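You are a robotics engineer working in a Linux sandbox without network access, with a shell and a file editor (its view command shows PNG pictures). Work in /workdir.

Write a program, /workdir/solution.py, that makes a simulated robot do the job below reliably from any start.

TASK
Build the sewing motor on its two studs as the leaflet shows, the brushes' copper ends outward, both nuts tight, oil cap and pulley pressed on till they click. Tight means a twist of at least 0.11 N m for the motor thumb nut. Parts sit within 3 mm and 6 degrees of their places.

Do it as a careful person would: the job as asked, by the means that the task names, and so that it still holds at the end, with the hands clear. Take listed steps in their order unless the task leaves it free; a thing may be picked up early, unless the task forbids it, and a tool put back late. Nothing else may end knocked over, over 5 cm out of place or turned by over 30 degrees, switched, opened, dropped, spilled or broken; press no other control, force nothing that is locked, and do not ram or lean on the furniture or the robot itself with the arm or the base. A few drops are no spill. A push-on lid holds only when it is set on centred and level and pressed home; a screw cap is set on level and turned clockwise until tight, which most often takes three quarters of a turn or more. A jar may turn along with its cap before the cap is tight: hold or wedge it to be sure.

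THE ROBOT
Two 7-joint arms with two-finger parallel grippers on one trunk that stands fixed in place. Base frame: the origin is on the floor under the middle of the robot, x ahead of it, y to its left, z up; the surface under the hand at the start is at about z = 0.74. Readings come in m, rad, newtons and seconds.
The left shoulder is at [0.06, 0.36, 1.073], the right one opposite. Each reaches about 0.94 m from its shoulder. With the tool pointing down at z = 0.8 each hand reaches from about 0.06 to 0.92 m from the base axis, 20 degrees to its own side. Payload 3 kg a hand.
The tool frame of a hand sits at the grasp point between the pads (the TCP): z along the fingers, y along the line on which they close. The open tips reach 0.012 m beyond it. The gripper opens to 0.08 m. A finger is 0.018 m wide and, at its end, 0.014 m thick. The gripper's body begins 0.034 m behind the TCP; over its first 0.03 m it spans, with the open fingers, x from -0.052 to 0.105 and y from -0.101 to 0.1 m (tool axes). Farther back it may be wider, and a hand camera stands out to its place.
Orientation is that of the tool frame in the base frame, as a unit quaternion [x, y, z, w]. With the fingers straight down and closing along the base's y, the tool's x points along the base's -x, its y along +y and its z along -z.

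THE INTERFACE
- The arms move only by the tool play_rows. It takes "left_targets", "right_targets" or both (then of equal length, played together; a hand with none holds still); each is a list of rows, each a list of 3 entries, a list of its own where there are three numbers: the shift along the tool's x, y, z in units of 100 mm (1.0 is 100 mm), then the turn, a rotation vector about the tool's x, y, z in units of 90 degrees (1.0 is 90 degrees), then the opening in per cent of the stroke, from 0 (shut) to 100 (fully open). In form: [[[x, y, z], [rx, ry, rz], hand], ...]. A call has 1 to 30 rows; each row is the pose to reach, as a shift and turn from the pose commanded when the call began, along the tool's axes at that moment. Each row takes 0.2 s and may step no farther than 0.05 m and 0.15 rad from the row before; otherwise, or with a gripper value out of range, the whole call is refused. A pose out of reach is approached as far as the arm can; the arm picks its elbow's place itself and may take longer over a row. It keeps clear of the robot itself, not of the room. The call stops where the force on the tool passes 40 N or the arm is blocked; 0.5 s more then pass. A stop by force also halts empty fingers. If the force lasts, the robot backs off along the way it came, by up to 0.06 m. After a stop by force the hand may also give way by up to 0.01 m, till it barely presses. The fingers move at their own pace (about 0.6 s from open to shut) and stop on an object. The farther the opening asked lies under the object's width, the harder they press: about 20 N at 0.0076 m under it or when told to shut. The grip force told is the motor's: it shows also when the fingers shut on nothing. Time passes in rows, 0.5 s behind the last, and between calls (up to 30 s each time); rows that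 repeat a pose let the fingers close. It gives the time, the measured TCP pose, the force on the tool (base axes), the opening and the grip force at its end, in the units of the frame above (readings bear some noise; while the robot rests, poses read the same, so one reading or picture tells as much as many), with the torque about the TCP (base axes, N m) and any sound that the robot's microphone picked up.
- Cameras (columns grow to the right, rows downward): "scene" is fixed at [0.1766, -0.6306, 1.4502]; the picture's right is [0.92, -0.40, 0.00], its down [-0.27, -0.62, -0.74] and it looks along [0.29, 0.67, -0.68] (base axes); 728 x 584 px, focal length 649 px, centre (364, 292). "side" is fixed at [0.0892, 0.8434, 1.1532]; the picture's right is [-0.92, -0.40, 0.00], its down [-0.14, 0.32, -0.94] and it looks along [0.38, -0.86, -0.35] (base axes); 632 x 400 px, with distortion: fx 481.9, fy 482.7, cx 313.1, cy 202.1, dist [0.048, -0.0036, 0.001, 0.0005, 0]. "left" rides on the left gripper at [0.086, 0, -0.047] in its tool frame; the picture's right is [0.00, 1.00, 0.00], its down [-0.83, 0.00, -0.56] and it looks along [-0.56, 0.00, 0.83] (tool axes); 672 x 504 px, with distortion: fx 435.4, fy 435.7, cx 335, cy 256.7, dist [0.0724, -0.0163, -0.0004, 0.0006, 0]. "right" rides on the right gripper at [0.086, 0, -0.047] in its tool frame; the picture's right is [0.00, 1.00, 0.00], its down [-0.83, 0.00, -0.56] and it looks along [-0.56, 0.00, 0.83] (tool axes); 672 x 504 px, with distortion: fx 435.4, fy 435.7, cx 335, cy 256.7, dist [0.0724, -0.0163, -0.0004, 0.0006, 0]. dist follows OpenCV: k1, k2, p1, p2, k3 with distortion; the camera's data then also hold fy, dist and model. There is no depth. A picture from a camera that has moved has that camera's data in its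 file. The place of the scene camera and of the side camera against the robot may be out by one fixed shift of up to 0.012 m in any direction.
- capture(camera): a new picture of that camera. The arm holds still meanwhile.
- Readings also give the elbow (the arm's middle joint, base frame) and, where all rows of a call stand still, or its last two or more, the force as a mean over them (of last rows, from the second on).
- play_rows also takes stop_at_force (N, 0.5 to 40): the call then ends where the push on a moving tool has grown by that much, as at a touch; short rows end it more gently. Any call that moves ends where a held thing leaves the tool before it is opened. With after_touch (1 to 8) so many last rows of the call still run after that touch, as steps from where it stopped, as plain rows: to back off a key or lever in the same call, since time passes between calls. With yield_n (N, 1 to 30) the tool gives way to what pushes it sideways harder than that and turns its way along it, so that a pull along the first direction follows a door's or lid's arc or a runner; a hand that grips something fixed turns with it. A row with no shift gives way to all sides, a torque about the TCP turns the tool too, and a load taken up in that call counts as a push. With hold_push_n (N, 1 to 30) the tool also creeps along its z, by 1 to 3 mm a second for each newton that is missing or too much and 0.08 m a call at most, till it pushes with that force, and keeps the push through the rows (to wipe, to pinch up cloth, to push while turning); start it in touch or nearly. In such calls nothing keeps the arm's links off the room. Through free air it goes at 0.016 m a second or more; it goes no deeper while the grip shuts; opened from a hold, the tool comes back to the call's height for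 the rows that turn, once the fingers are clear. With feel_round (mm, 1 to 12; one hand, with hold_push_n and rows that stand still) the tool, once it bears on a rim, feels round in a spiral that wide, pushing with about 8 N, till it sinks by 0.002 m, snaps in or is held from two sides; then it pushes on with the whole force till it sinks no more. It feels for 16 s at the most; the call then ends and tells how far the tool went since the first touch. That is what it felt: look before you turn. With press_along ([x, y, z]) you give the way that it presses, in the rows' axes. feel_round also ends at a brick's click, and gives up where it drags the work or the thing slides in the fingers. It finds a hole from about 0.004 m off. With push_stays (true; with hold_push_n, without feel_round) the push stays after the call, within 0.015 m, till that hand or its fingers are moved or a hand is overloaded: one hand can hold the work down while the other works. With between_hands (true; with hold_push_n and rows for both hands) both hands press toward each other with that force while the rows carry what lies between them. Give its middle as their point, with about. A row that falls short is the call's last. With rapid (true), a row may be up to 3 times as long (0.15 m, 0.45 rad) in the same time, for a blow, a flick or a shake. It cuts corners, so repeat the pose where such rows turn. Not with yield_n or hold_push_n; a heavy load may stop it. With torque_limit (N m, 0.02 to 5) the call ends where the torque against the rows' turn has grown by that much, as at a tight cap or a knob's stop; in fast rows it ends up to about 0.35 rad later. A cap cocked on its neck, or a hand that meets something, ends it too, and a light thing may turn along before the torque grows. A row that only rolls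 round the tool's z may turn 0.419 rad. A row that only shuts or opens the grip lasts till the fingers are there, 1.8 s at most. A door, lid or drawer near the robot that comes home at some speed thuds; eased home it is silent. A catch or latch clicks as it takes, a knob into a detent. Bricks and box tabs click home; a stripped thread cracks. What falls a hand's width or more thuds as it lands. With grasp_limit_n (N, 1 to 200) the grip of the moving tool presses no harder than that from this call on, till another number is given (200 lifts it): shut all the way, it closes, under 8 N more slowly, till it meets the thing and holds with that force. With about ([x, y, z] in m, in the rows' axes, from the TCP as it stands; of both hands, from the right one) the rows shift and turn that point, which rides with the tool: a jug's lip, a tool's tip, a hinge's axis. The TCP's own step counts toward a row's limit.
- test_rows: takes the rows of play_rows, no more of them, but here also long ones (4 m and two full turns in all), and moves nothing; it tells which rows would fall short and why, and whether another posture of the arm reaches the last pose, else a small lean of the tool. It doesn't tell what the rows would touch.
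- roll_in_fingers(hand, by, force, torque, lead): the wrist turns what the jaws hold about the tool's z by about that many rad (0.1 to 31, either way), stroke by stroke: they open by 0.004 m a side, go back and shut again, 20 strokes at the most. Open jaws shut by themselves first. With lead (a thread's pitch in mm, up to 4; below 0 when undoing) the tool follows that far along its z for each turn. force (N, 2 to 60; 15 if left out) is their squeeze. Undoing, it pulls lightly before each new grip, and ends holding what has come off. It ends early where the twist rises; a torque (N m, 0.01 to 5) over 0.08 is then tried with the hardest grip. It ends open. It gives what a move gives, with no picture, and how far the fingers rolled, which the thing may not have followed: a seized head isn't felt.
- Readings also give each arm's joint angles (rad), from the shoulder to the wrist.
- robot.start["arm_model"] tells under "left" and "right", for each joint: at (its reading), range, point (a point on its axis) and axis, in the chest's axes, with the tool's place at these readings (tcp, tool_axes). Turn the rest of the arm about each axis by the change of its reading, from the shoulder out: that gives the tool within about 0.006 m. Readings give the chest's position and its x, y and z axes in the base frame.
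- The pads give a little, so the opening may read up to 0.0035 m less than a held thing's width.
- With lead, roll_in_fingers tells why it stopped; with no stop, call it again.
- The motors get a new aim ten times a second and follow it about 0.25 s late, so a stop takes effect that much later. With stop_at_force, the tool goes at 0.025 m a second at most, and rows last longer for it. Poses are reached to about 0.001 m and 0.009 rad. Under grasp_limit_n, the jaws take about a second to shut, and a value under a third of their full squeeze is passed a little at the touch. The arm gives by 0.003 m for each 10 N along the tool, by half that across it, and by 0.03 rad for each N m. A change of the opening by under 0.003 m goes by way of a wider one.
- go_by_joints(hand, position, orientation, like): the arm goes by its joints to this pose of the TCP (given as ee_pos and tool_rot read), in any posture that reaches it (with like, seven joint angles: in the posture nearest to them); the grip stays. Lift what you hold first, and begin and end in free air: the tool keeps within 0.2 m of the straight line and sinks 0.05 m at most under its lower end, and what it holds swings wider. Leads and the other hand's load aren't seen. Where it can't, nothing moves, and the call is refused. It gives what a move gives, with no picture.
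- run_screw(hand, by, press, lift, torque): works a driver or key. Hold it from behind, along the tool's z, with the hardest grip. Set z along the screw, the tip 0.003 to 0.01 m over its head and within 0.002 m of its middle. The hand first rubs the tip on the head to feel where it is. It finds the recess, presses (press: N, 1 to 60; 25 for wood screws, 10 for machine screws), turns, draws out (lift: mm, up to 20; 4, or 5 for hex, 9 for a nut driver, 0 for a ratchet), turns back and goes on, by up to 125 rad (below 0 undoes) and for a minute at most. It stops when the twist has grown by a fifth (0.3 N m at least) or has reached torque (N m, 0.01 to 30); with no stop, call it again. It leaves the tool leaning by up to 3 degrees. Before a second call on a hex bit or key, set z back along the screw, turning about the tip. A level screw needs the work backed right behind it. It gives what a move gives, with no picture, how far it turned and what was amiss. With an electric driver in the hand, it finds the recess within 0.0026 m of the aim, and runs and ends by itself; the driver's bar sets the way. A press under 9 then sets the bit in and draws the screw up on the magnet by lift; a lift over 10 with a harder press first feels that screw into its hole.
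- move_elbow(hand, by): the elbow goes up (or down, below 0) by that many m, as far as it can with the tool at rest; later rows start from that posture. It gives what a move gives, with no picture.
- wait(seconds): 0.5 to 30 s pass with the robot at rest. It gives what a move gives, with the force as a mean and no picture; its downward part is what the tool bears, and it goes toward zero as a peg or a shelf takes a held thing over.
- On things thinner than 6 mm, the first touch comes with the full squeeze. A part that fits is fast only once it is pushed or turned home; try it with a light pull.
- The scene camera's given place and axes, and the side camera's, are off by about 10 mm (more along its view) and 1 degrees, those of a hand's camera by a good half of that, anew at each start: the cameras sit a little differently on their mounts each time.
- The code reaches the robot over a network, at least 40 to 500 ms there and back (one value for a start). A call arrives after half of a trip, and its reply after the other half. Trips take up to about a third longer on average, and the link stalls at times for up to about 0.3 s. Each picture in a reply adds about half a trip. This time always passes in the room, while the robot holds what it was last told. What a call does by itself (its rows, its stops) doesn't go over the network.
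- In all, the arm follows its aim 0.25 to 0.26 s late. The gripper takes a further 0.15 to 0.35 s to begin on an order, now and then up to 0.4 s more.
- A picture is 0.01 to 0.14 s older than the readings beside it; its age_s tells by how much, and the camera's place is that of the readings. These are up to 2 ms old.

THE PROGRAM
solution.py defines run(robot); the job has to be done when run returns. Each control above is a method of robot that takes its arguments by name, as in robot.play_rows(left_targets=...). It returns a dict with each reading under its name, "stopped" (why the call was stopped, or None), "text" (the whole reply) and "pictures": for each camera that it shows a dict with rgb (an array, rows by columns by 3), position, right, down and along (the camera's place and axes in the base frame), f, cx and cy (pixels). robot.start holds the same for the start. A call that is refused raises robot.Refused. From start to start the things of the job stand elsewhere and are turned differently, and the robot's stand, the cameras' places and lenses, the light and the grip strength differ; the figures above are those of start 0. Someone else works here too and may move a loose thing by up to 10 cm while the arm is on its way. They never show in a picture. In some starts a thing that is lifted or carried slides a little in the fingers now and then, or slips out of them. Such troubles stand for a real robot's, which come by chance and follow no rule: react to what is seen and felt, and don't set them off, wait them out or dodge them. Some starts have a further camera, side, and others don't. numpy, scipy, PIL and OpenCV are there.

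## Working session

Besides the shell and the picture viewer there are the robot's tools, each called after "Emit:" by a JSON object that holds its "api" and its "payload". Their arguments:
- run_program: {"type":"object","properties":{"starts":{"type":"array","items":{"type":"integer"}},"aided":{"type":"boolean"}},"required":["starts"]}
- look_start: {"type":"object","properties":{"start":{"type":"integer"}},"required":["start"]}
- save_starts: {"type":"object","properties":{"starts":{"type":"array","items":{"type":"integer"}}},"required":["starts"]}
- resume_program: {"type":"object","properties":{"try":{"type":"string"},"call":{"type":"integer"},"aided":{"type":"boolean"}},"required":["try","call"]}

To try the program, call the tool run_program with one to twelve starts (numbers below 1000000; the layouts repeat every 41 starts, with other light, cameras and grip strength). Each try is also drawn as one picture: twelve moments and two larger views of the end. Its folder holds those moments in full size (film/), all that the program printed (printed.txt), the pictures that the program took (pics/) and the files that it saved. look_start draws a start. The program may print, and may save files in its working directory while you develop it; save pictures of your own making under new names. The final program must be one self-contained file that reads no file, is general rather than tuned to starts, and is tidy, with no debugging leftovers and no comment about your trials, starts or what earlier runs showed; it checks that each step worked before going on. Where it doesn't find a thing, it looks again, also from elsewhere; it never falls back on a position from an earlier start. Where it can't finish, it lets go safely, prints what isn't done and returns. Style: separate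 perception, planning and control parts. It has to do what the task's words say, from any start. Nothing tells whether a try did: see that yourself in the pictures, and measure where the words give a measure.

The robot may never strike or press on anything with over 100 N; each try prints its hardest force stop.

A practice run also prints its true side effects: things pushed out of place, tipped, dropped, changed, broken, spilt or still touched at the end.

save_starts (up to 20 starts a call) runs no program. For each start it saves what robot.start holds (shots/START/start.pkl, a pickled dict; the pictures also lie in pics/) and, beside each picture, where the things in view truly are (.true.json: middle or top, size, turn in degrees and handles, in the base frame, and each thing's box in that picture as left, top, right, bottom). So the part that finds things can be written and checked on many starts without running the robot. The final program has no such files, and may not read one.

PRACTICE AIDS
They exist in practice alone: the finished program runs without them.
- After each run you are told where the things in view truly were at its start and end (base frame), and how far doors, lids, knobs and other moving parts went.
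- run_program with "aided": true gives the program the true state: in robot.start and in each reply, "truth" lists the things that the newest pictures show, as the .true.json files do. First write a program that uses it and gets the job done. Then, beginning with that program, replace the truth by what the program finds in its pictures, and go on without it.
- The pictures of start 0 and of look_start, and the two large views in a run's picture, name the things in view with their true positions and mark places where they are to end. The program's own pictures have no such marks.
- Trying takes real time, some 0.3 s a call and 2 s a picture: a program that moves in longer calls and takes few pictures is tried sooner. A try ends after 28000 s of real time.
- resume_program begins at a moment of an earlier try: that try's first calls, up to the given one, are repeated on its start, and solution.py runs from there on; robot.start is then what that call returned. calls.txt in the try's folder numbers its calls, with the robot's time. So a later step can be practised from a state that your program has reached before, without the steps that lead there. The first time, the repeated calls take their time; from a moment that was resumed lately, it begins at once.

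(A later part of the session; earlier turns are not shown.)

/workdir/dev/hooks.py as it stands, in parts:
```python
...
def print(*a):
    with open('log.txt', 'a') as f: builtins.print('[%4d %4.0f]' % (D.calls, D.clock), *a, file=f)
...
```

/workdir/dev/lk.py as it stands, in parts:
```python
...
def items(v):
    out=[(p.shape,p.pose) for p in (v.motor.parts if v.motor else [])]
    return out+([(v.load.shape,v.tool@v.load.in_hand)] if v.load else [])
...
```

```bash
cd /workdir && cat > dev/t23.py <<'E'
import re,glob,sys,numpy as np,collections
np.set_printoptions(precision=2,suppress=True,linewidth=200)
vec=lambda s:np.array(s.split(),float)
R=collections.defaultdict(list); L=collections.defaultdict(list)
for f in sorted(glob.glob('/workdir/runs/%s*/log.txt'%sys.argv[1])):
    for l in open(f):
        m=re.search(r'plan \w+ (.*?) lean (\S+) head (\S+)',l)
        if m: kind,ln,h=m.group(1),float(m.group(2)),np.radians(float(m.group(3))); rs=None
        m=re.search(r'resight.* tilt (\d+) .*truth-\[(.*?)\] tilt(\d+)',l)
        if m: rs=vec(m.group(2)); tl=int(m.group(3))%180
        m=re.search(r'gripped w(\S+) in hand \[(.*?)\] vs \[(.*?)\].*truth-\[(.*?)\] tilt(\d+)',l)
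        if m and abs(ln)<1 and rs is not None and tl==0:
            a,b,t=vec(m.group(2)),vec(m.group(3)),vec(m.group(4)); x=np.array([np.cos(h),np.sin(h),0]); y=np.array([np.sin(h),-np.cos(h),0])
            if np.abs(t).max()<5: R[kind].append([rs@x,t@x+(a-b)[0],t@x,(a-b)[0],t@y,t[2],t[2]-rs[2],int(m.group(5))%180])
print('kind n | resight x, pred x, meas x, meas-pred, y, z, dz, tilt')
for k,v in R.items():
    v=np.array(v); print('%-14s %2d'%(k,len(v)),v.mean(0),v.std(0))
print(np.array(R['bearing bush']))
E
python dev/t23.py 029
```

```text
kind n | resight x, pred x, meas x, meas-pred, y, z, dz, tilt
bearing bush   22 [-0.01  0.02  0.48 -0.45  0.05  0.    0.    8.23] [ 0.24  0.3   0.31  0.3   0.23  0.    0.   37.27]
oil wick       30 [-0.11 -0.05  1.25 -1.31 -0.    0.67  1.07  0.87] [0.29 0.31 0.65 0.64 0.28 0.63 0.63 1.15]
brush plate    10 [ 0.04  0.01  0.4  -0.39  0.03  0.01  0.01  0.  ] [0.33 0.37 0.48 0.22 0.36 0.03 0.03 0.  ]
carbon brush   39 [-0.12 -0.12  0.34 -0.46  0.05  0.1   0.    0.1 ] [0.35 0.3  0.39 0.26 0.36 0.   0.   0.3 ]
field stack     5 [ 0.13  0.14  0.18 -0.04  0.32  0.2   0.    0.  ] [0.1  0.13 0.13 0.22 0.23 0.   0.   0.  ]
armature        5 [-0.15 -0.11 -0.01 -0.1   0.15  0.38  0.38  0.  ] [0.24 0.24 0.41 0.23 0.36 0.51 0.51 0.  ]
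fan             4 [ 0.07  0.28  0.38 -0.1  -0.06  0.7   0.97  0.25] [0.31 0.29 0.57 0.48 0.15 0.   0.04 0.43]
thrust washer   4 [ 0.13  0.15  0.58 -0.43 -0.06  0.25  0.05  0.  ] [0.25 0.29 0.18 0.33 0.33 0.05 0.05 0.  ]
upper shield    4 [-0.04 -0.04 -0.39  0.35  0.12 -0.33 -0.03  0.  ] [0.07 0.09 0.09 0.17 0.36 0.04 0.04 0.  ]
oil cap         4 [-0.17 -0.42  0.36 -0.77  0.18  0.25  0.25  0.5 ] [0.17 0.4  0.09 0.41 0.3  0.43 0.43 0.5 ]
stud sleeve     8 [-0.06 -0.08  0.47 -0.55  0.04  0.1   0.07  0.  ] [0.14 0.15 0.25 0.18 0.33 0.   0.04 0.  ]
thumb nut       4 [ 0.05 -0.04  0.46 -0.5  -0.08  0.    0.    0.  ] [0.14 0.23 0.08 0.24 0.22 0.   0.   0.  ]
pulley          4 [-0.28 -0.26  0.11 -0.37 -0.21  0.1   0.    0.5 ] [0.15 0.14 0.11 0.11 0.37 0.   0.   0.5 ]
[[  0.22   0.32   0.22   0.1    0.01  -0.     0.     0.  ]
 [ -0.05   0.04   0.74  -0.7    0.31  -0.     0.     0.  ]
 [ -0.21  -0.18   0.42  -0.6    0.14  -0.     0.     0.  ]
 [  0.1    0.1    0.7   -0.6   -0.3   -0.     0.   179.  ]
 [  0.3    0.3    0.9   -0.6    0.    -0.     0.     0.  ]
 [ -0.1    0.     0.2   -0.2    0.    -0.     0.     0.  ]
 [ -0.5   -0.4    0.1   -0.5   -0.1   -0.     0.     0.  ]
 [  0.5    0.6    0.9   -0.3    0.1   -0.     0.     0.  ]
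 [ -0.21  -0.33   0.57  -0.9    0.14  -0.     0.     0.  ]
 [  0.14   0.14   1.04  -0.9   -0.03  -0.     0.     0.  ]
 [  0.27  -0.18   0.22  -0.4   -0.23  -0.     0.     2.  ]
 [ -0.15  -0.12   0.58  -0.7   -0.15  -0.     0.     0.  ]
 [ -0.14  -0.17  -0.07  -0.1   -0.35  -0.     0.     0.  ]
 [ -0.12  -0.13   0.07  -0.2    0.29  -0.     0.     0.  ]
 [ -0.01   0.01   0.71  -0.7    0.15  -0.     0.     0.  ]
 [  0.2    0.2    0.4   -0.2    0.4   -0.     0.     0.  ]
 [ -0.08   0.72   0.92  -0.2   -0.04  -0.     0.     0.  ]
 [  0.03   0.     0.2   -0.2    0.36  -0.     0.     0.  ]
 [ -0.35  -0.42   0.28  -0.7    0.42  -0.     0.     0.  ]
 [ -0.36  -0.39   0.61  -1.     0.36  -0.     0.     0.  ]
 [  0.32   0.29   0.59  -0.3   -0.26  -0.     0.     0.  ]
 [ -0.03   0.07   0.17  -0.1   -0.1   -0.     0.     0.  ]]
```

```bash
cd /workdir; wc -l src/*.py; cat src/a_head.py src/b_geom.py src/c_kit.py
```

```text
    33 src/a_head.py
   252 src/b_geom.py
   223 src/c_kit.py
   206 src/d_view.py
   113 src/e1_calib.py
   239 src/e2_find.py
   163 src/e3_track.py
   104 src/f_kin.py
   132 src/g_room.py
   104 src/h_route.py
   321 src/i_grip.py
   169 src/k_arm.py
   143 src/m_bench.py
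   319 src/n_job.py
  2521 total
"""Builds the sewing motor on its two studs, in the order of the leaflet.

Sections: geometry (frames and part shapes), perception (pictures, finding and measuring parts),
planning (reach and clearance), control (arm moves) and the job itself.
Lengths are in metres; the part drawings are in millimetres.
"""
import copy
import functools
import heapq
import itertools

import cv2
import numpy as np
from scipy import ndimage, optimize
from scipy.spatial.transform import Rotation

MM = 0.001
DEG = np.pi / 180
TABLE_Z = 0.740
BOARD_Z = 0.752
X, Y, Z = np.eye(3)


class Trouble(Exception):
    """A step went wrong in a way that a new attempt may cure; round place, things may no longer lie as they did."""

    def __init__(self, text, place=None):
        super().__init__(text)
        self.place = place


class Slipped(Trouble):
    """A held part has left the fingers."""


# ======================================================================================
# Geometry: frames
# ======================================================================================

def unit(v):
    v = np.asarray(v, float)
    return v / np.maximum(np.linalg.norm(v, axis=-1, keepdims=True), 1e-12)


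def turn(vector):
    return Rotation.from_rotvec(vector).as_matrix()


def turn_vector(R):
    return Rotation.from_matrix(R).as_rotvec()


def frame(p=(0, 0, 0), R=None):
    T = np.eye(4)
    T[:3, 3] = p
    if R is not None:
        T[:3, :3] = R
    return T


def upright(p, yaw=0.0):
    return frame(p, turn(Z * yaw))


def inverse(T):
    return frame(-T[:3, :3].T @ T[:3, 3], T[:3, :3].T)


def apply(T, points):
    return np.asarray(points) @ T[:3, :3].T + T[:3, 3]


def shifted(T, by):
    return frame(T[:3, 3] + by, T[:3, :3])


def nudged(T, step):
    """T after a shift step[:3] and a turn step[3:] about its own origin, both in the outer axes."""
    return frame(T[:3, 3] + step[:3], turn(step[3:]) @ T[:3, :3])


def gap_between(A, B):
    """Distance and angle between two frames."""
    return (np.linalg.norm(A[:3, 3] - B[:3, 3]), np.linalg.norm(turn_vector(A[:3, :3].T @ B[:3, :3])))


def yaw_of(T):
    return np.arctan2(T[1, 0], T[0, 0])


def tilt_of(T):
    return np.arccos(np.clip(T[2, 2], -1, 1))


def wrap(angle, period=2 * np.pi):
    return (angle + period / 2) % period - period / 2


def swing(a, b):
    """The smallest turn that takes direction a to direction b."""
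    a, b = unit(a), unit(b)
    axis = np.cross(a, b)
    if np.linalg.norm(axis) < 1e-9 and a @ b < 0:
        return turn(np.pi * unit(np.cross(a, X if abs(a[0]) < 0.9 else Y)))
    return turn(unit(axis) * np.arctan2(np.linalg.norm(axis), a @ b))


def in_polygon(polygon, x, y):
    inside = np.zeros(np.shape(x), bool)
    for (x0, y0), (x1, y1) in zip(polygon, np.roll(polygon, -1, axis=0)):
        if y0 != y1:
            inside ^= ((y0 > y) != (y1 > y)) & (x < x0 + (y - y0) * (x1 - x0) / (y1 - y0))
    return inside


# ======================================================================================
# Geometry: solids, drawn in millimetres
# ======================================================================================

def line_edge(a, b, pitch=1.5):
    """Points along a straight edge, each with its direction (n x 6)."""
    a, b = np.array(a, float), np.array(b, float)
    n = max(2, int(np.linalg.norm(b - a) / pitch))
    return np.c_[a + np.outer((np.arange(n) + 0.5) / n, b - a), np.tile(unit(b - a), (n, 1))]


def ring_edge(radius, z, at=(0, 0), pitch=1.5):
    n = max(20, int(2 * np.pi * radius / pitch))
    a = (np.arange(n) + 0.5) * 2 * np.pi / n
    return np.c_[at[0] + radius * np.cos(a), at[1] + radius * np.sin(a), np.full(n, z), -np.sin(a), np.cos(a), 0 * a]


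def limb_edges(a, b, at, eye):
    """The two outlines, seen from eye, of the cone between the profile points a and b (radius, z)."""
    (r0, z0), (r1, z1) = a, b
    if abs(z1 - z0) < 2:
        return []
    d = eye[:2] - at
    cosine = (r0 + (r1 - r0) * (eye[2] - z0) / (z1 - z0)) / max(np.linalg.norm(d), 1e-9)
    if abs(cosine) >= 1:
        return []
    angles = np.arctan2(d[1], d[0]) + np.arccos(cosine) * np.array([1, -1])
    return [line_edge([at[0] + r0 * np.cos(t), at[1] + r0 * np.sin(t), z0],
                      [at[0] + r1 * np.cos(t), at[1] + r1 * np.sin(t), z1]) for t in angles]


class Lathe:
    """A closed profile of (radius, z) points turned about a vertical axis; a third entry marks a smooth corner."""

    plain = False

    def __init__(self, profile, at=(0, 0)):
        self.profile = np.array([p[:2] for p in profile], float)
        self.at = np.array(at, float)
        self.rings = [ring_edge(p[0], p[1], at) for p in profile if len(p) == 2 and p[0] > 0]

    def edges(self, eye):
        out = list(self.rings)
        for a, b in zip(self.profile, self.profile[1:]):
            if b[1] > a[1] and max(a[0], b[0]) > 0:
                out += limb_edges(a, b, self.at, eye)
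        return out

    def inside(self, P):
        return in_polygon(self.profile, np.hypot(P[:, 0] - self.at[0], P[:, 1] - self.at[1]), P[:, 2])


class Block:
    """A box, with its corners cut off by a round wall if radius is given, and with bores (x, y, radius, depth).

    A plain one only fills space and shows no edges.
    """

    def __init__(self, x, y, z, radius=None, bores=(), plain=False):
        self.x, self.y, self.z, self.radius, self.bores, self.plain = x, y, z, radius, bores, plain
        edges = []
        for h in z:
            edges += [line_edge([x[0], v, h], [x[1], v, h]) for v in y]
            edges += [line_edge([u, y[0], h], [u, y[1], h]) for u in x]
        corners = list(itertools.product(x, y))
        if radius:
            edges += [ring_edge(radius, h) for h in z]
            corners += [(s * np.sqrt(radius ** 2 - v * v), v) for v in y for s in (1, -1) if abs(v) < radius]
            corners += [(u, s * np.sqrt(radius ** 2 - u * u)) for u in x for s in (1, -1) if abs(u) < radius]
        edges += [line_edge([u, v, z[0]], [u, v, z[1]]) for u, v in corners]
        for u, v, r, depth in bores:
            edges += [ring_edge(r, z[1], (u, v)), ring_edge(r, z[1] - depth, (u, v))]
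        self.fixed = self.within_outline(np.vstack(edges))

    def within_outline(self, E):
        return E[self.in_outline(E, 0.01)]

    def in_outline(self, P, margin=0.0):
        ok = np.ones(len(P), bool)
        for k, (low, high) in enumerate((self.x, self.y, self.z)):
            ok &= (P[:, k] > low - margin) & (P[:, k] < high + margin)
        if self.radius:
            ok &= np.hypot(P[:, 0], P[:, 1]) < self.radius + margin
        return ok

    def edges(self, eye):
        limbs = limb_edges((self.radius, self.z[0]), (self.radius, self.z[1]), np.zeros(2), eye) if self.radius else []
        return [self.fixed] + [self.within_outline(E) for E in limbs]

    def inside(self, P):
        ok = self.in_outline(P)
        for u, v, r, depth in self.bores:
            ok &= (np.hypot(P[:, 0] - u, P[:, 1] - v) > r) | (P[:, 2] < self.z[1] - depth)
        return ok


class Prism:
    """A closed profile of (y, z) points drawn out from -half to half along x."""

    plain = False

    def __init__(self, profile, half):
        self.profile, self.half = np.array(profile, float), half
        self.fixed = [line_edge([-half, *a], [half, *a]) for a in profile]
        self.fixed += [line_edge([x, *a], [x, *b]) for a, b in zip(profile, profile[1:] + profile[:1]) for x in (half, -half)]

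    def edges(self, eye):
        return self.fixed

    def inside(self, P):
        return (np.abs(P[:, 0]) < self.half) & in_polygon(self.profile, P[:, 1], P[:, 2])


class Shape:
    """A part: solids in its own frame. It tells which of its edges a camera sees."""

    SIGHT_STEPS = np.r_[0.4, 0.8, np.cumsum(np.linspace(0.6, 3.5, 64)) + 0.8]

    def __init__(self, *solids):
        self.solids = solids
        self.points = np.vstack([E[:, :3] for s in solids for E in s.edges(np.array([0, 0, 1e6]))]) * MM
        self.low, self.high = self.points.min(0), self.points.max(0)
        self.middle = (self.low + self.high) / 2
        self.radius = np.linalg.norm(self.points - self.middle, axis=1).max()
        self.volume = np.prod(self.high - self.low)
        self._sketches = {}

    def skin(self):
        """Points spread over the surface, some 3 mm apart."""
        axes = [np.arange(low + 0.3 * MM, high, 3 * MM) for low, high in zip(self.low, self.high)]
        grid = np.stack(np.meshgrid(*axes, indexing="ij"), -1)
        solid = self.inside(grid.reshape(-1, 3)).reshape(grid.shape[:3])
        return np.vstack([self.points[::2], grid[solid & ~ndimage.binary_erosion(solid)]])

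    def core(self):
        """Some points that lie well within the outline, from whichever side it is seen."""
        points = self.middle + 0.85 * (self.skin - self.middle)
        return points[np.linspace(0, len(points) - 1, 80).astype(int)]

    def inside(self, points):
        near = np.flatnonzero(np.all((points > self.low) & (points < self.high), axis=1))
        out = np.zeros(len(points), bool)
        P = points[near] / MM
        for solid in self.solids:
            out[near] |= solid.inside(P)
        return out

    def hides(self, points, eye):
        """For each point, whether this shape stands between it and the eye (own frame)."""
        ways = unit(eye - points)
        skip = np.maximum(0, np.sum((self.middle - points) * ways, axis=1) - self.radius)
        steps = skip[:, None] + self.SIGHT_STEPS[self.SIGHT_STEPS * MM < 2 * self.radius] * MM
        probes = points[:, None] + steps[..., None] * ways[:, None]
        return self.inside(probes.reshape(-1, 3)).reshape(steps.shape).any(axis=1)

    def seen_edges(self, eye):
        E = np.vstack([E for solid in self.solids if not solid.plain for E in solid.edges(eye / MM)])
        E[:, :3] *= MM
        return E[~self.hides(E[:, :3], eye)]

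    def sketch(self, eye):
        """Some of the edges seen from about where eye is; cheap enough to try many poses."""
        way = np.round(6 * unit(eye - self.middle))
        key = tuple(way)
        if key not in self._sketches:
            edges = self.seen_edges(self.middle + 0.3 * unit(way + 0.01))
            self._sketches[key] = edges[np.linspace(0, len(edges) - 1, min(len(edges), 140)).astype(int)]
        return self._sketches[key]


# ======================================================================================
# The hand, the bench and the parts
# ======================================================================================

FULL_OPENING, FINGER_TIP = 0.08, 0.012
BOARD_HALF = np.array([0.153, 0.399])
BOARD_GREEN = np.array([88, 120, 95])
LEAFLET_HALF, LEAFLET_LEAN, LEAFLET_TOP = 0.2125, 22 * DEG, 1.02
BIN_FRONT, BIN_SIDE, BIN_TOP = 0.075, 0.405, 0.8005
TABLE_FRONT, TABLE_HALF = -0.2, 0.8
SHOULDERS = np.array([[0.06, 0.36], [0.06, -0.36]])
STUD = 26.5
STUD_TOP = BOARD_Z + 0.146
LOWEST_BETWEEN_STUDS = BOARD_Z + 0.0585
STROKE = 100 * DEG
STAND_DEPTH = 12 * MM

# Each colour is a line between two tints (log red / green, log blue / green), from shade to shine.
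PALETTE = {"board": [(-0.33, -0.24), (-0.26, -0.18)], "table": [(0.17, -0.25), (0.27, -0.36)],
           "dark": [(0.02, 0.02), (-0.12, -0.08)], "steel": [(0.02, 0.02), (-0.14, -0.1)],
           "cream": [(0, -0.03), (0.05, -0.16)], "brass": [(0.02, -0.3), (0.5, -1.15)],
           "resin": [(0.15, -0.03), (0.6, -0.28)], "copper": [(0.36, -0.36), (0.65, -0.85)],
           "red": [(0.55, -0.05), (1, -0.1)], "blue": [(-0.14, 0.22), (-0.35, 0.55)]}


def hand_boxes(opening, load=None):
    """The hand and its load (points) as boxes in the tool frame (n x 2 x 3); the first three are a finger, and y counts both ways."""
    if load is not None:
        return np.vstack([hand_boxes(opening), [[load.min(0) * [1, 0, 1], [load[:, 0].max(), np.abs(load[:, 1]).max(), load[:, 2].max()]]]])
    h = opening / 2 / MM
    return MM * np.array([[(-9.5, h, -5), (9.5, h + 14.5, 12.2)],
                          [(-10.5, h, -14), (10.5, h + 20.5, -5)],
                          [(-12, h, -34), (12, h + 26, -14)],
                          [(-23, 0, -90), (23, 104, -32)],
                          [(-55, 0, -85), (-23, 19, -42)],
                          [(78, 0, -95), (108, 17, -50)],
                          [(60, 0, -95), (114, 17, -60)],
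                          [(23, 0, -105), (60, 9, -74)],
                          [(-39, 0, -110), (39, 39, -86)],
                          [(-52, 0, -200), (52, 52, -104)]])


def box_corners(boxes):
    picks = np.array(list(itertools.product((0, 1), repeat=3)))
    corners = np.where(picks, boxes[:, None, 1], boxes[:, None, 0]).reshape(-1, 3)
    return np.vstack([corners, corners * [1, -1, 1]])


def housing(z, x=(-35, 35), bores=(), inset=0.0):
    """A slice of the motor's outline: a disc with two flats."""
    return Block(x, (inset - 26.9, 26.9 - inset), z, 33.9 - inset, bores)


def cheeks(z, gap, hole=None):
    return [housing(z, sorted((s * gap, s * 35)), [(s * STUD, 0, hole, z[1] - z[0])] if hole else []) for s in (1, -1)]


def bores(middle, depth):
    return [(0, 0, middle, depth), (STUD, 0, 3.15, depth), (-STUD, 0, 3.15, depth)]


def tube(outer, inner, height):
    return Lathe([(inner, 0), (outer, 0), (outer, height), (inner, height)])


def brush_holder(s):
    return ([Block(sorted((t * 3.8, t * 5.8)), sorted((s * 9.8, s * 27)), (2.7, 6.7)) for t in (1, -1)]
            + [Block((-3.8, 3.8), sorted((s * 25.3, s * 27)), (2.7, 6.7)),
               Block((-3.8, 3.8), sorted((s * 9.8, s * 11.2)), (2.7, 5.2))])


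def coil(s):
    return [Block(sorted((t * 8, t * 14)), sorted((s * 16, s * 22)), (41.5, 47.5), plain=True) for t in (1, -1)] + [
        Block((-8, 8), sorted((s * 19.5, s * 24.5)), (41.5, 47.5), plain=True)]


UP, DOWN = np.eye(3), turn(Y * np.pi)
ON_X, ON_X_TOO, ON_Y = turn(Y * np.pi / 2), turn(Y * -np.pi / 2), turn(X * -np.pi / 2)


class Kind:
    """A sort of part: its shape and colours, the ways it may lie, and the turn after which it looks the same."""

    def __init__(self, name, solids, colours, rests=(UP,), period=0.0):
        self.name, self.shape, self.colours, self.rests, self.period = name, Shape(*solids), colours, rests, period


BASE = Kind("motor base", [Block((-54.3, 54.3), (-44.3, 44.3), (0.3, 21.6)), housing((21.6, 31.6), bores=[(0, 0, 8.5, 6.1)]),
                           *cheeks((31.6, 41.8), 19.2),
                           *[Lathe([(0, 41.8), (2.4, 41.8), (2.4, 144.8, 0), (1.6, 146), (0, 146)], (x, 0))
                             for x in (STUD, -STUD)]], ["dark", "steel"], period=np.pi)
BUSH = Kind("bearing bush", [Lathe([(3.9, 2.2), (4.85, 0), (7, 0), (7.95, 1.1), (7.95, 12.9), (7, 14), (4.85, 14), (3.9, 11.8)])],
            ["brass"], (UP, ON_X))
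WICK = Kind("oil wick", [tube(14, 8.5, 6.8)], ["cream"])
PLATE = Kind("brush plate", [housing((0, 2.7), bores=[(0, 0, 9.4, 2.7)]), *cheeks((2.7, 15.9), 19.1, 3),
                             *brush_holder(1), *brush_holder(-1)], ["resin", "brass"], (UP, DOWN), np.pi)
BRUSH = Kind("carbon brush", [Block((-2.9, 2.9), (5.2, 7.9), (0, 11.8)),
                              Prism([(5.2, 0), (5.2, 11.8), (-7.8, 11.8), (-7.8, 3.3), (-5.3, 3.3), (-5.3, 0)], 2.9)],
             ["dark", "copper"], (UP, ON_X, ON_X_TOO, DOWN), 2 * np.pi)
COPPER_END = MM * np.array([(x, 6.55, z) for x in (-1.5, 0, 1.5) for z in (-0.1, 11.9)]
                           + [(x, 6.55, z) for x in (-3, 3) for z in (4, 6, 8, 10)])
FIELD = Kind("field stack", [housing((0, 41.5), bores=bores(18.3, 41.5)), *coil(1), *coil(-1)], ["dark", "copper"],
             (UP, ON_Y), np.pi)
ARMATURE = Kind("armature", [Lathe([(0, 0), (1.9, 0), (3.1, 1.5, 0), (3.1, 12), (5.2, 12), (7.8, 18.9), (7.8, 30), (15.4, 34, 0),
                                    (16.9, 38), (16.9, 67), (13.3, 73.2, 0), (5.4, 75), (5.4, 78), (3.1, 78), (3.1, 120.5, 0),
                                    (1.9, 122), (0, 122)])], ["dark", "steel", "copper"], (ON_X,))
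FAN = Kind("fan", [Lathe([(3.4, 0), (19.8, 0, 0), (19.8, 0.9), (6.45, 0.9, 0), (6.45, 8.5), (3.4, 8.5)])], ["cream"], (UP, DOWN))
WASHER = Kind("thrust washer", [tube(7.95, 3.4, 3.5)], ["red"])
SHIELD = Kind("upper shield", [housing((19.2, 24.6), bores=bores(8.7, 5.4), inset=0.3), *cheeks((0, 19.2), 20.8)], ["dark"],
              (UP, DOWN), np.pi)
CAP = Kind("oil cap", [Lathe([(15.4, 0), (16.9, 0), (16.9, 7.5), (16, 10), (4, 10), (4, 8.5), (15.4, 8.5)])], ["steel"], (UP, DOWN))
SLEEVE = Kind("stud sleeve", [tube(5.85, 2.85, 9.9)], ["blue"], (UP, ON_X))
NUT = Kind("thumb nut", [Lathe([(2.75, 0), (5.35, 0), (5.35, 4.9), (8.9, 4.9), (8.9, 12.8), (7.9, 13.9), (2.75, 13.9)])],
           ["brass"], (UP, DOWN, ON_X))
PULLEY = Kind("pulley", [Lathe([(0, 11, 0), (3.2, 11, 0), (3.2, 1.2), (4.3, 0), (10.95, 0), (10.95, 2), (6.85, 5), (6.85, 7.1, 0),
                                (10.95, 10), (10.95, 14.2), (9.5, 15.8), (0, 15.8)])], ["steel"], (UP, DOWN, ON_X))
STAND = Kind("armature stand", [Lathe([(3.8, 0), (20, 0), (20, 14), (3.8, 14)])], ["table"])
EMPTY_PEG = Kind("empty peg", [Lathe([(0, 0), (12, 0), (12, 9), (3, 9), (3, 20), (0, 20)])], ["table"])

# What sits on the board's own pegs: where, and how high its underside is (board frame, mm).
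PEGS = [(FAN, (-15, -125, 6)), (WASHER, (-15, -195, 9)), (WICK, (-95, 186, 6)), (WICK, (-95, -186, 6)),
        (SLEEVE, (-95, -250, 4)), (SLEEVE, (-95, -310, 4)), (STAND, (40, 255, 0))]
LOOSE = [FIELD, PLATE, SHIELD, ARMATURE, CAP, PULLEY, NUT, NUT, BUSH, BUSH, BRUSH, BRUSH]


def look_alikes(kind):
    return next((group for group in ([BUSH, NUT], [CAP, PULLEY]) if kind in group), [kind])


class Part:
    """One thing of a kind, with its pose in the base frame."""

    def __init__(self, kind, pose, on_peg=False):
        self.kind, self.shape, self.pose, self.on_peg = kind, kind.shape, pose, on_peg
        self.merit = 0.0

    @property
    def middle(self):
        return apply(self.pose, self.shape.middle)

    @property
    def top(self):
        return apply(self.pose, self.shape.points)[:, 2].max()

    @property
    def footprint(self):
        """How far it reaches from its middle, seen from above."""
        return np.linalg.norm((apply(self.pose, self.shape.points) - self.middle)[:, :2], axis=1).max()


def turned_like(part, pose):
    """A part's pose, turned about its own axis as near to the given one as its symmetry allows."""
    change, period = yaw_of(inverse(part.pose) @ pose), part.kind.period
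    return part.pose @ upright((0, 0, 0), np.round(change / period) * period if period else change)


class Step:
    """One part of the leaflet, with heights in millimetres over the board.

    seat is where its underside belongs, and entry how high that is when it begins to slip over or into something.
    The fingertips hold it tips over its underside, and lead ahead of the tool's middle, which keeps the hand off the studs.
    They press on its top with an opening of straddle, and it has to be lined up within play.
    """

    def __init__(self, name, kind, seat, entry, tips, straddle, yaw=0, lead=0, width=0, play=0.6):
        self.name, self.kind, self.seat, self.entry = name, kind, upright(np.array(seat) * MM, yaw * DEG), BOARD_Z + entry * MM
        self.tips, self.straddle, self.lead, self.width, self.play = np.array([tips, straddle, lead, width, play]) * MM
        self.over_shaft = entry > 148


STEPS = [Step("lower bush", BUSH, (0, 0, 25), 31.6, 9.5, 0, lead=0.7, play=0.2),
         Step("lower wick", WICK, (0, 0, 31.6), 39, 2.3, 18, lead=0.7),
         Step("brush plate", PLATE, (0, 0, 42), 146, 1.2, 20, lead=0.7),
         Step("first brush", BRUSH, (0, 17, 44.8), 48.7, 5.5, 0, lead=0.7, play=0.3),
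         Step("second brush", BRUSH, (0, -17, 44.8), 48.7, 5.5, 0, yaw=180, lead=0.7, play=0.3),
         Step("field stack", FIELD, (0, 0, 58), 146, 22, 38, lead=0.7),
         Step("armature", ARMATURE, (0, 0, 27), 100, 99, 0, width=6.2),
         Step("fan", FAN, (0, 0, 104.8), 149, 0.5, 9),
         Step("thrust washer", WASHER, (0, 0, 113.6), 149, 0.3, 9),
         Step("upper shield", SHIELD, (0, 0, 100), 146, 13, 20),
         Step("upper bush", BUSH, (0, 0, 118.5), 149, 8, 9),
         Step("upper wick", WICK, (0, 0, 125), 132.5, 1.2, 18),
         Step("oil cap", CAP, (0, 0, 125), 149, 2.5, 12),
         Step("first sleeve", SLEEVE, (STUD, 0, 125), 146, 3, 7.5),
         Step("second sleeve", SLEEVE, (-STUD, 0, 125), 146, 3, 7.5),
         Step("first nut", NUT, (STUD, 0, 135), 146, 5, 7.5),
         Step("second nut", NUT, (-STUD, 0, 135), 146, 5, 7.5),
         Step("pulley", PULLEY, (0, 0, 137), 149, 6, 0)]


class Motor:
    """The base and what has been fitted on it."""

    def __init__(self, base):
        self.base, self.parts = base, [base]

    def last(self, kind):
        return [part for part in self.parts if part.kind is kind][-1]

    def seat(self, step):
        return self.base.pose @ step.seat

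    def way_in(self, step):
        """The seat, moved to where the part stands that guides this one in."""
        seat = self.seat(step)
        if step.kind is BRUSH:
            return self.last(PLATE).pose @ frame(Z * (BOARD_Z - self.last(PLATE).pose[2, 3])) @ step.seat
        if step.kind is WICK:
            seat[:2, 3] = self.last(BUSH).middle[:2]
        if step.over_shaft:
            seat[:2, 3] = apply(self.last(ARMATURE).pose, Z * ARMATURE.shape.high[2])[:2]
        return seat

    def is_home(self, part, step):
        return part.pose[2, 3] - self.seat(step)[2, 3] < 2.5 * MM and tilt_of(part.pose) < 8 * DEG

    def move_to(self, pose):
        change = pose @ inverse(self.base.pose)
        for part in self.parts[1:]:
            part.pose = change @ part.pose
        self.base.pose = pose
```

```bash
cd /workdir; cat src/n_job.py
```

```text
# ======================================================================================
# The job: taking, setting down and fitting parts
# ======================================================================================

GENTLY, FIRMLY, SNAPPING = 7, 11, 26
SEATED, TIGHT, TIGHTER = 0.08, 0.115, 0.14
NUT_OPENING = 0.024
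SNAP_ON = (CAP, PULLEY)
GIVE = 0.15 * MM
PECKS = [radius * MM * turn(Z * (radius + 2 * np.pi * (k * stride % count) / count))[:2, 0]
         for radius, count, stride in ((0.7, 5, 2), (1.3, 8, 3), (2.1, 11, 4)) for k in range(count)]


class Builder:
    """Works through the leaflet; faults lists what it couldn't make sure of."""

    def __init__(self, bench):
        self.bench, self.room, self.motor = bench, bench.room, bench.motor
        self.faults = []

    def take(self, plan):
        """Picks a part up; False if a close look shows that it doesn't lie as was planned for."""
        arm, part, room = plan.arm, plan.part, self.room
        self.bench.make_way_for(arm)
        arm.travel(room, plan.pick.hover, plan.pick.posture, plan.pick.opening)
        found = resight(room, arm.look(), part)
        if found is None:
            arm.missed.append(plan.pick.hover)
            self.bench.refute(part)
            return False
        found.pose = turned_like(found, part.pose)
        room.parts[room.parts.index(part)] = found
        distance, angle = gap_between(squared(found) @ plan.hold.tool, plan.pick.pose)
        pick = found.kind is part.kind and distance < 0.005 and angle < 7 * DEG and next(picks(room, arm, found, [plan.hold]), None)
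        if not pick:
            return False
        self.close_on(arm, found, pick, plan.hold)
        return True

    def close_on(self, arm, part, pick, hold):
        """Comes down round a part, grips it and lifts it."""
        arm.move(pick.hover @ frame(Z * 0.01), opening=pick.opening)
        arm.way_out = pick.opening, pick.hover
        arm.move(pick.pose, pace=0.01, stop_at_force=GENTLY)
        arm.wait()
        miss = pick.pose[:3, 3] - arm.pose[:3, 3]
        if np.linalg.norm(miss) > 0.0025:
            arm.missed.append(pick.hover)
            raise Trouble("the fingers didn't get round the %s" % part.kind.name, part.middle)
        arm.settle(miss, 0.7 * MM)
        arm.grip(0)
        if not (0.003 if hold.askew else hold.width - 0.0035) < arm.width < hold.width + 0.0025:
            arm.missed.append(pick.hover)
            raise Trouble("the grip on the %s is %.1f mm wide" % (part.kind.name, arm.width / MM), part.middle)
        self.room.lift(part)
        arm.load = Load(part.kind, inverse(arm.pose) @ part.pose, arm.width)
        arm.load.in_hand = measure_gripped(arm.look(), part, hold.askew)
        arm.way_out = pick.opening, shifted(arm.aim, Z * 0.04)
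        arm.withdraw()

    def check_hold(self, arm, view, most):
        """Measures the load anew; False if it has slid in the fingers by more than most, or turned."""
        load = arm.load
        before, load.in_hand = load.in_hand, measure_load(view, load, self.motor.parts)
        distance, angle = slide_between(load.shape, before, load.in_hand)
        return distance < most and angle < 3 * DEG and abs(arm.width - load.width) < 0.0025

    def set_down(self, arm, hold=None, put=None, down=None):
        """Sets the load down as planned; without a plan, on a free spot and much as it hangs."""
        load, room = arm.load, self.room
        for _ in range(3):
            put, down = (put, down) if put else plan_unloading(room, arm, self.motor, hold)
            arm.travel(room, put.hover, put.posture)
            opening, load.width = put.opening, arm.width
            if self.check_hold(arm, arm.look(), 0.002):
                break
            put = None
        in_stand = load.kind is ARMATURE and tilt_of(down) < 50 * DEG
        mark = np.zeros(3) if in_stand else load.shape.middle
        goal = shifted(arm.aim, apply(down, mark) - apply(arm.pose @ load.in_hand, mark))
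        arm.way_out = opening, shifted(goal, Z * 0.04)
        arm.go(shifted(goal, Z * 0.02))
        if not in_stand:
            arm.move(shifted(goal, Z * -0.0015), pace=0.005, stop_at_force=3)
        elif not self.push_home(arm, goal[2, 3], GENTLY, near=0.004):
            raise Trouble("the armature didn't go into its stand")
        arm.grip(opening)
        room.parts.append(Part(load.kind, settled(room, load.shape, down), on_peg=in_stand))
        arm.withdraw()

    @staticmethod
    def push_home(arm, height, force, deeper=0.0015, near=0.002):
        """Lowers the load till the tool is near height; True if it gets there. Where it is blocked, it pecks round about."""
        centre, least, pecks = arm.aim[:2, 3], np.inf, iter(PECKS)
        for _ in range(len(PECKS) + 12):
            arm.move(shifted(arm.aim, Z * (height - deeper - arm.aim[2, 3])), pace=0.005, stop_at_force=force)
            short = arm.pose[2, 3] - height
            if short < near:
                return True
            if short < least - 0.001:
                centre, least, pecks = arm.aim[:2, 3] + GIVE * arm.force[:2], short, iter(PECKS)
            offset = next(pecks, None)
            if offset is None:
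                break
            above = shifted(arm.aim, Z * (arm.pose[2, 3] + 0.002 - arm.aim[2, 3]))
            arm.play([(above, arm.opening), (frame([*(centre + offset), above[2, 3]], above[:3, :3]), arm.opening)])
        return False

    def sight_motor(self, arm, step):
        """Looks at the load and the motor together: the shift that brings the load over its way in, and whether the base was clear to see."""
        view = arm.look()
        if not self.check_hold(arm, view, 3.5 * step.play):
            raise Trouble("the %s has slid in the fingers" % step.name)
        seen = measure_motor(view, self.motor, arm.load)
        if step.kind is BRUSH:
            measure_plate(view, self.motor, arm.load)
        if step.over_shaft and (view.tool @ arm.load.in_hand)[2, 3] > step.entry + 0.015:
            measure_shaft(view, self.motor, arm.load)
        return (self.motor.way_in(step)[:3, 3] - (view.tool @ arm.load.in_hand)[:3, 3]) * [1, 1, 0], seen

    def line_up(self, arm, step):
        """Brings the load to just over its way in; gives the opening that will free it."""
        for made_sure in (False, True):
            half, seat = plan_seating(self.room, arm, self.motor, step)
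            arm.travel(self.room, seat.hover, seat.posture)
            miss, seen = self.sight_motor(arm, step)
            if made_sure or (seen and np.linalg.norm(miss) < 0.015):
                break
            self.bench.find_motor(arm)
        heading = wrap(yaw_of(self.motor.way_in(step)) + half * np.pi - yaw_of(arm.aim))
        over = nudged(arm.aim, np.r_[miss, Z * heading])
        arm.go(over)
        arm.way_out = seat.opening, over
        height = max(step.entry + 0.003 + arm.load.in_hand[2, 3], LOWEST_BETWEEN_STUDS)
        arm.go(shifted(over, Z * (height - over[2, 3])), stop_at_force=GENTLY)
        for share in (1, 0.6) if step.play < 0.4 * MM else (1,):
            arm.settle(share * self.sight_motor(arm, step)[0], step.play)
        return seat.opening

    def insert(self, arm, step):
        """Brings the load home from just over its way in; True if the hand has felt it arrive, False if it has to drop the rest."""
        hang = arm.load.in_hand[2, 3]
        height = self.motor.seat(step)[2, 3] + hang
        if step.kind in SNAP_ON:
            arrived = self.push_home(arm, height + 0.003, FIRMLY, 0)
            if arrived:
                arm.move(shifted(arm.aim, Z * (height - 0.007 - arm.aim[2, 3])), pace=0.002, stop_at_force=SNAPPING)
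        elif step.kind is NUT:
            arrived = self.push_home(arm, height + 0.0045, 5)
            if arrived:
                self.screw_down(arm, step, height)
        elif arm.aim[2, 3] > LOWEST_BETWEEN_STUDS + 0.001:
            if step.over_shaft and self.push_home(arm, step.entry + hang - 0.006, FIRMLY, 0):
                arm.move(shifted(arm.aim, (self.motor.seat(step) - self.motor.way_in(step))[:3, 3]), stop_at_force=GENTLY)
            arrived = self.push_home(arm, max(height, LOWEST_BETWEEN_STUDS + 0.0015), FIRMLY)
        else:
            return False
        if not arrived:
            raise Trouble("the %s didn't go in" % step.name)
        return True

    def screw_down(self, arm, step, height):
        """Runs the nut down stroke by stroke till it is seated, and twists it tight."""
        middle = frame([*((arm.pose @ arm.load.in_hand) + arm.aim - arm.pose)[:2, 3], height], arm.aim[:3, :3])
        start = middle @ upright((0, 0, 0), -STROKE / 2)
        arm.load = None

        def stopped_by(twist, angle=STROKE, pace=10 * DEG):
            """Grips the nut anew and turns it, by pace a row; True if it resists with that twist."""
            back = line_between(arm.aim, start, 5)
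            arm.play([(arm.aim, NUT_OPENING)] + [(pose, NUT_OPENING) for pose in back] + [(start, NUT_OPENING), (start, 0)])
            if not 0.012 < arm.width < 0.021:
                raise Slipped("the fingers lost the %s" % step.name, middle[:3, 3])
            turned = line_between(arm.aim, start @ upright(Z * 0.0008, angle), round(angle / pace))
            return not arm.play([(pose, 0) for pose in turned], torque_limit=twist)

        seated = any(stopped_by(SEATED) and stopped_by(SEATED, 40 * DEG, 4 * DEG) for _ in range(40))
        tight = seated and (sum(stopped_by(TIGHTER, 40 * DEG, 2 * DEG) for _ in range(3)) > 1 or stopped_by(TIGHT, 40 * DEG, 2 * DEG))
        if not tight:
            self.faults.append("the %s doesn't resist with the twist that makes it tight" % step.name)
        arm.grip(NUT_OPENING)
        arm.move(middle)

    def press_down(self, arm, step):
        """Presses on a part of the motor with the fingertips."""
        planned, seat = self.motor.seat(step), plan_seating(self.room, arm, self.motor, step)[1]
        arm.travel(self.room, seat.hover, seat.posture, step.straddle)
        measure_motor(arm.look(), self.motor)
        over = shifted(arm.aim, (self.motor.way_in(step) - planned)[:3, 3] * [1, 1, 0])
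        arm.go(over)
        arm.way_out = step.straddle, over
        height = max(planned[2, 3] + FINGER_TIP, LOWEST_BETWEEN_STUDS)
        arm.move(shifted(over, Z * (height - over[2, 3])), pace=0.005, stop_at_force=SNAPPING if step.kind in SNAP_ON else FIRMLY)
        arm.withdraw()

    def fit(self, arm, step):
        """Puts the load on the motor, and makes sure that it sits in its place."""
        view, felt, arm.heard = None, False, ""
        try:
            opening = self.line_up(arm, step)
            felt = self.insert(arm, step)
            arm.grip(0.021 if step.kind is BRUSH else min(opening, arm.width + 0.009))
            arm.way_out = arm.opening, arm.way_out[1]
            arm.move(shifted(arm.aim, Z * min(0.045, arm.way_out[1][2, 3] - arm.aim[2, 3])), pace=0.015)
            view = arm.look()
        except Slipped as slip:
            print("%s: %s" % (step.name, slip))
        arm.withdraw()
        for pressed in range(3):
            part = self.bench.inspect(arm, step, view)
            if part.merit < (0.12 if felt else LIKELY):
                raise Trouble("the %s isn't in its place" % step.name, self.motor.base.middle)
            home = self.motor.is_home(part, step) and (step.kind not in SNAP_ON or "snap" in arm.heard)
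            if home or pressed == 2:
                break
            self.press_down(arm, step)
            view = None
        if not home:
            self.faults.append("the %s doesn't seem to be home" % step.name)
        self.motor.parts.append(part)
        self.room.parts.append(part)

    def transfer(self, plan, step=None):
        """Carries out a plan; True if that has fitted the step's part."""
        if self.take(plan):
            if not plan.put:
                self.fit(plan.arm, step)
                return True
            self.set_down(plan.arm, plan.hold, plan.put, plan.down)
        return False

    def uncover(self, kind):
        """Moves a large part elsewhere (the armature: into its stand), and looks where it lay."""
        for part in self.bench.loose(kind):
            plan = None if part.on_peg else plan_shift(self.room, self.bench.arms, self.motor, part, kind is ARMATURE)
            if plan:
                self.transfer(plan)
                self.bench.look_near(part.middle)

    def searches(self):
        """Ways to find a missing part, in the order in which to try them."""
        looks = [functools.partial(self.bench.look_everywhere, turn_number) for turn_number in range(4)]
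        moves = [functools.partial(self.uncover, kind) for kind in (ARMATURE, SHIELD, PLATE, FIELD)]
        return iter([looks[0], moves[0], *looks[1:3], *moves[1:], looks[3]])

    def recover(self, trouble):
        """Frees the hands after a trouble, and looks at what it may have changed."""
        for arm in self.bench.arms:
            arm.withdraw()
            if arm.load:
                self.set_down(arm)
        if trouble.place is not None:
            self.bench.look_near(trouble.place)

    def complete(self, step):
        """Tries till a step is done; False if it can't be."""
        trouble, told, searches = None, [], self.searches()
        for _ in range(24):
            try:
                if trouble:
                    self.recover(trouble)
                    trouble = None
                if self.bench.loose(step.kind):
                    if self.attempt(step):
                        return True
                elif search := next(searches, None):
                    search()
                else:
                    print("%s: it isn't to be found" % step.name)
                    break
            except Trouble as error:
                print("%s: %s" % (step.name, error))
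                trouble = error
                told.append(str(error))
                if told.count(told[-1]) > 5:
                    break
        return False

    def attempt(self, step):
        return self.transfer(plan_step(self.room, self.bench.arms, self.motor, step, self.bench.loose(step.kind)), step)

    def clear_away(self):
        """Sets down what the hands still hold, and takes them clear of the work."""
        for arm in sorted(self.bench.arms, key=lambda arm: arm.parked):
            for _ in range(3):
                try:
                    arm.withdraw()
                    if arm.load:
                        self.set_down(arm)
                    arm.park(self.room)
                except Trouble as trouble:
                    print(trouble)


def build(bench):
    """Fits the parts that are still missing, and tells what is left undone."""
    builder = Builder(bench)
    try:
        for step in STEPS[len(bench.motor.parts) - 1:]:
            if not builder.complete(step):
                break
    finally:
        builder.clear_away()
        undone = builder.faults + ["the %s isn't fitted" % step.name for step in STEPS[len(bench.motor.parts) - 1:]]
        print("Not done: " + "; ".join(undone) if undone else "The motor is built.")


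def run(robot):
    bench = Bench(robot)
    for heading in (0, 90, 45):
        try:
            bench.survey(heading * DEG)
        except Trouble as trouble:
            print(trouble)
        else:
            return build(bench)
    print("Not done: nothing is fitted, since the board and the motor's base weren't found.")
```

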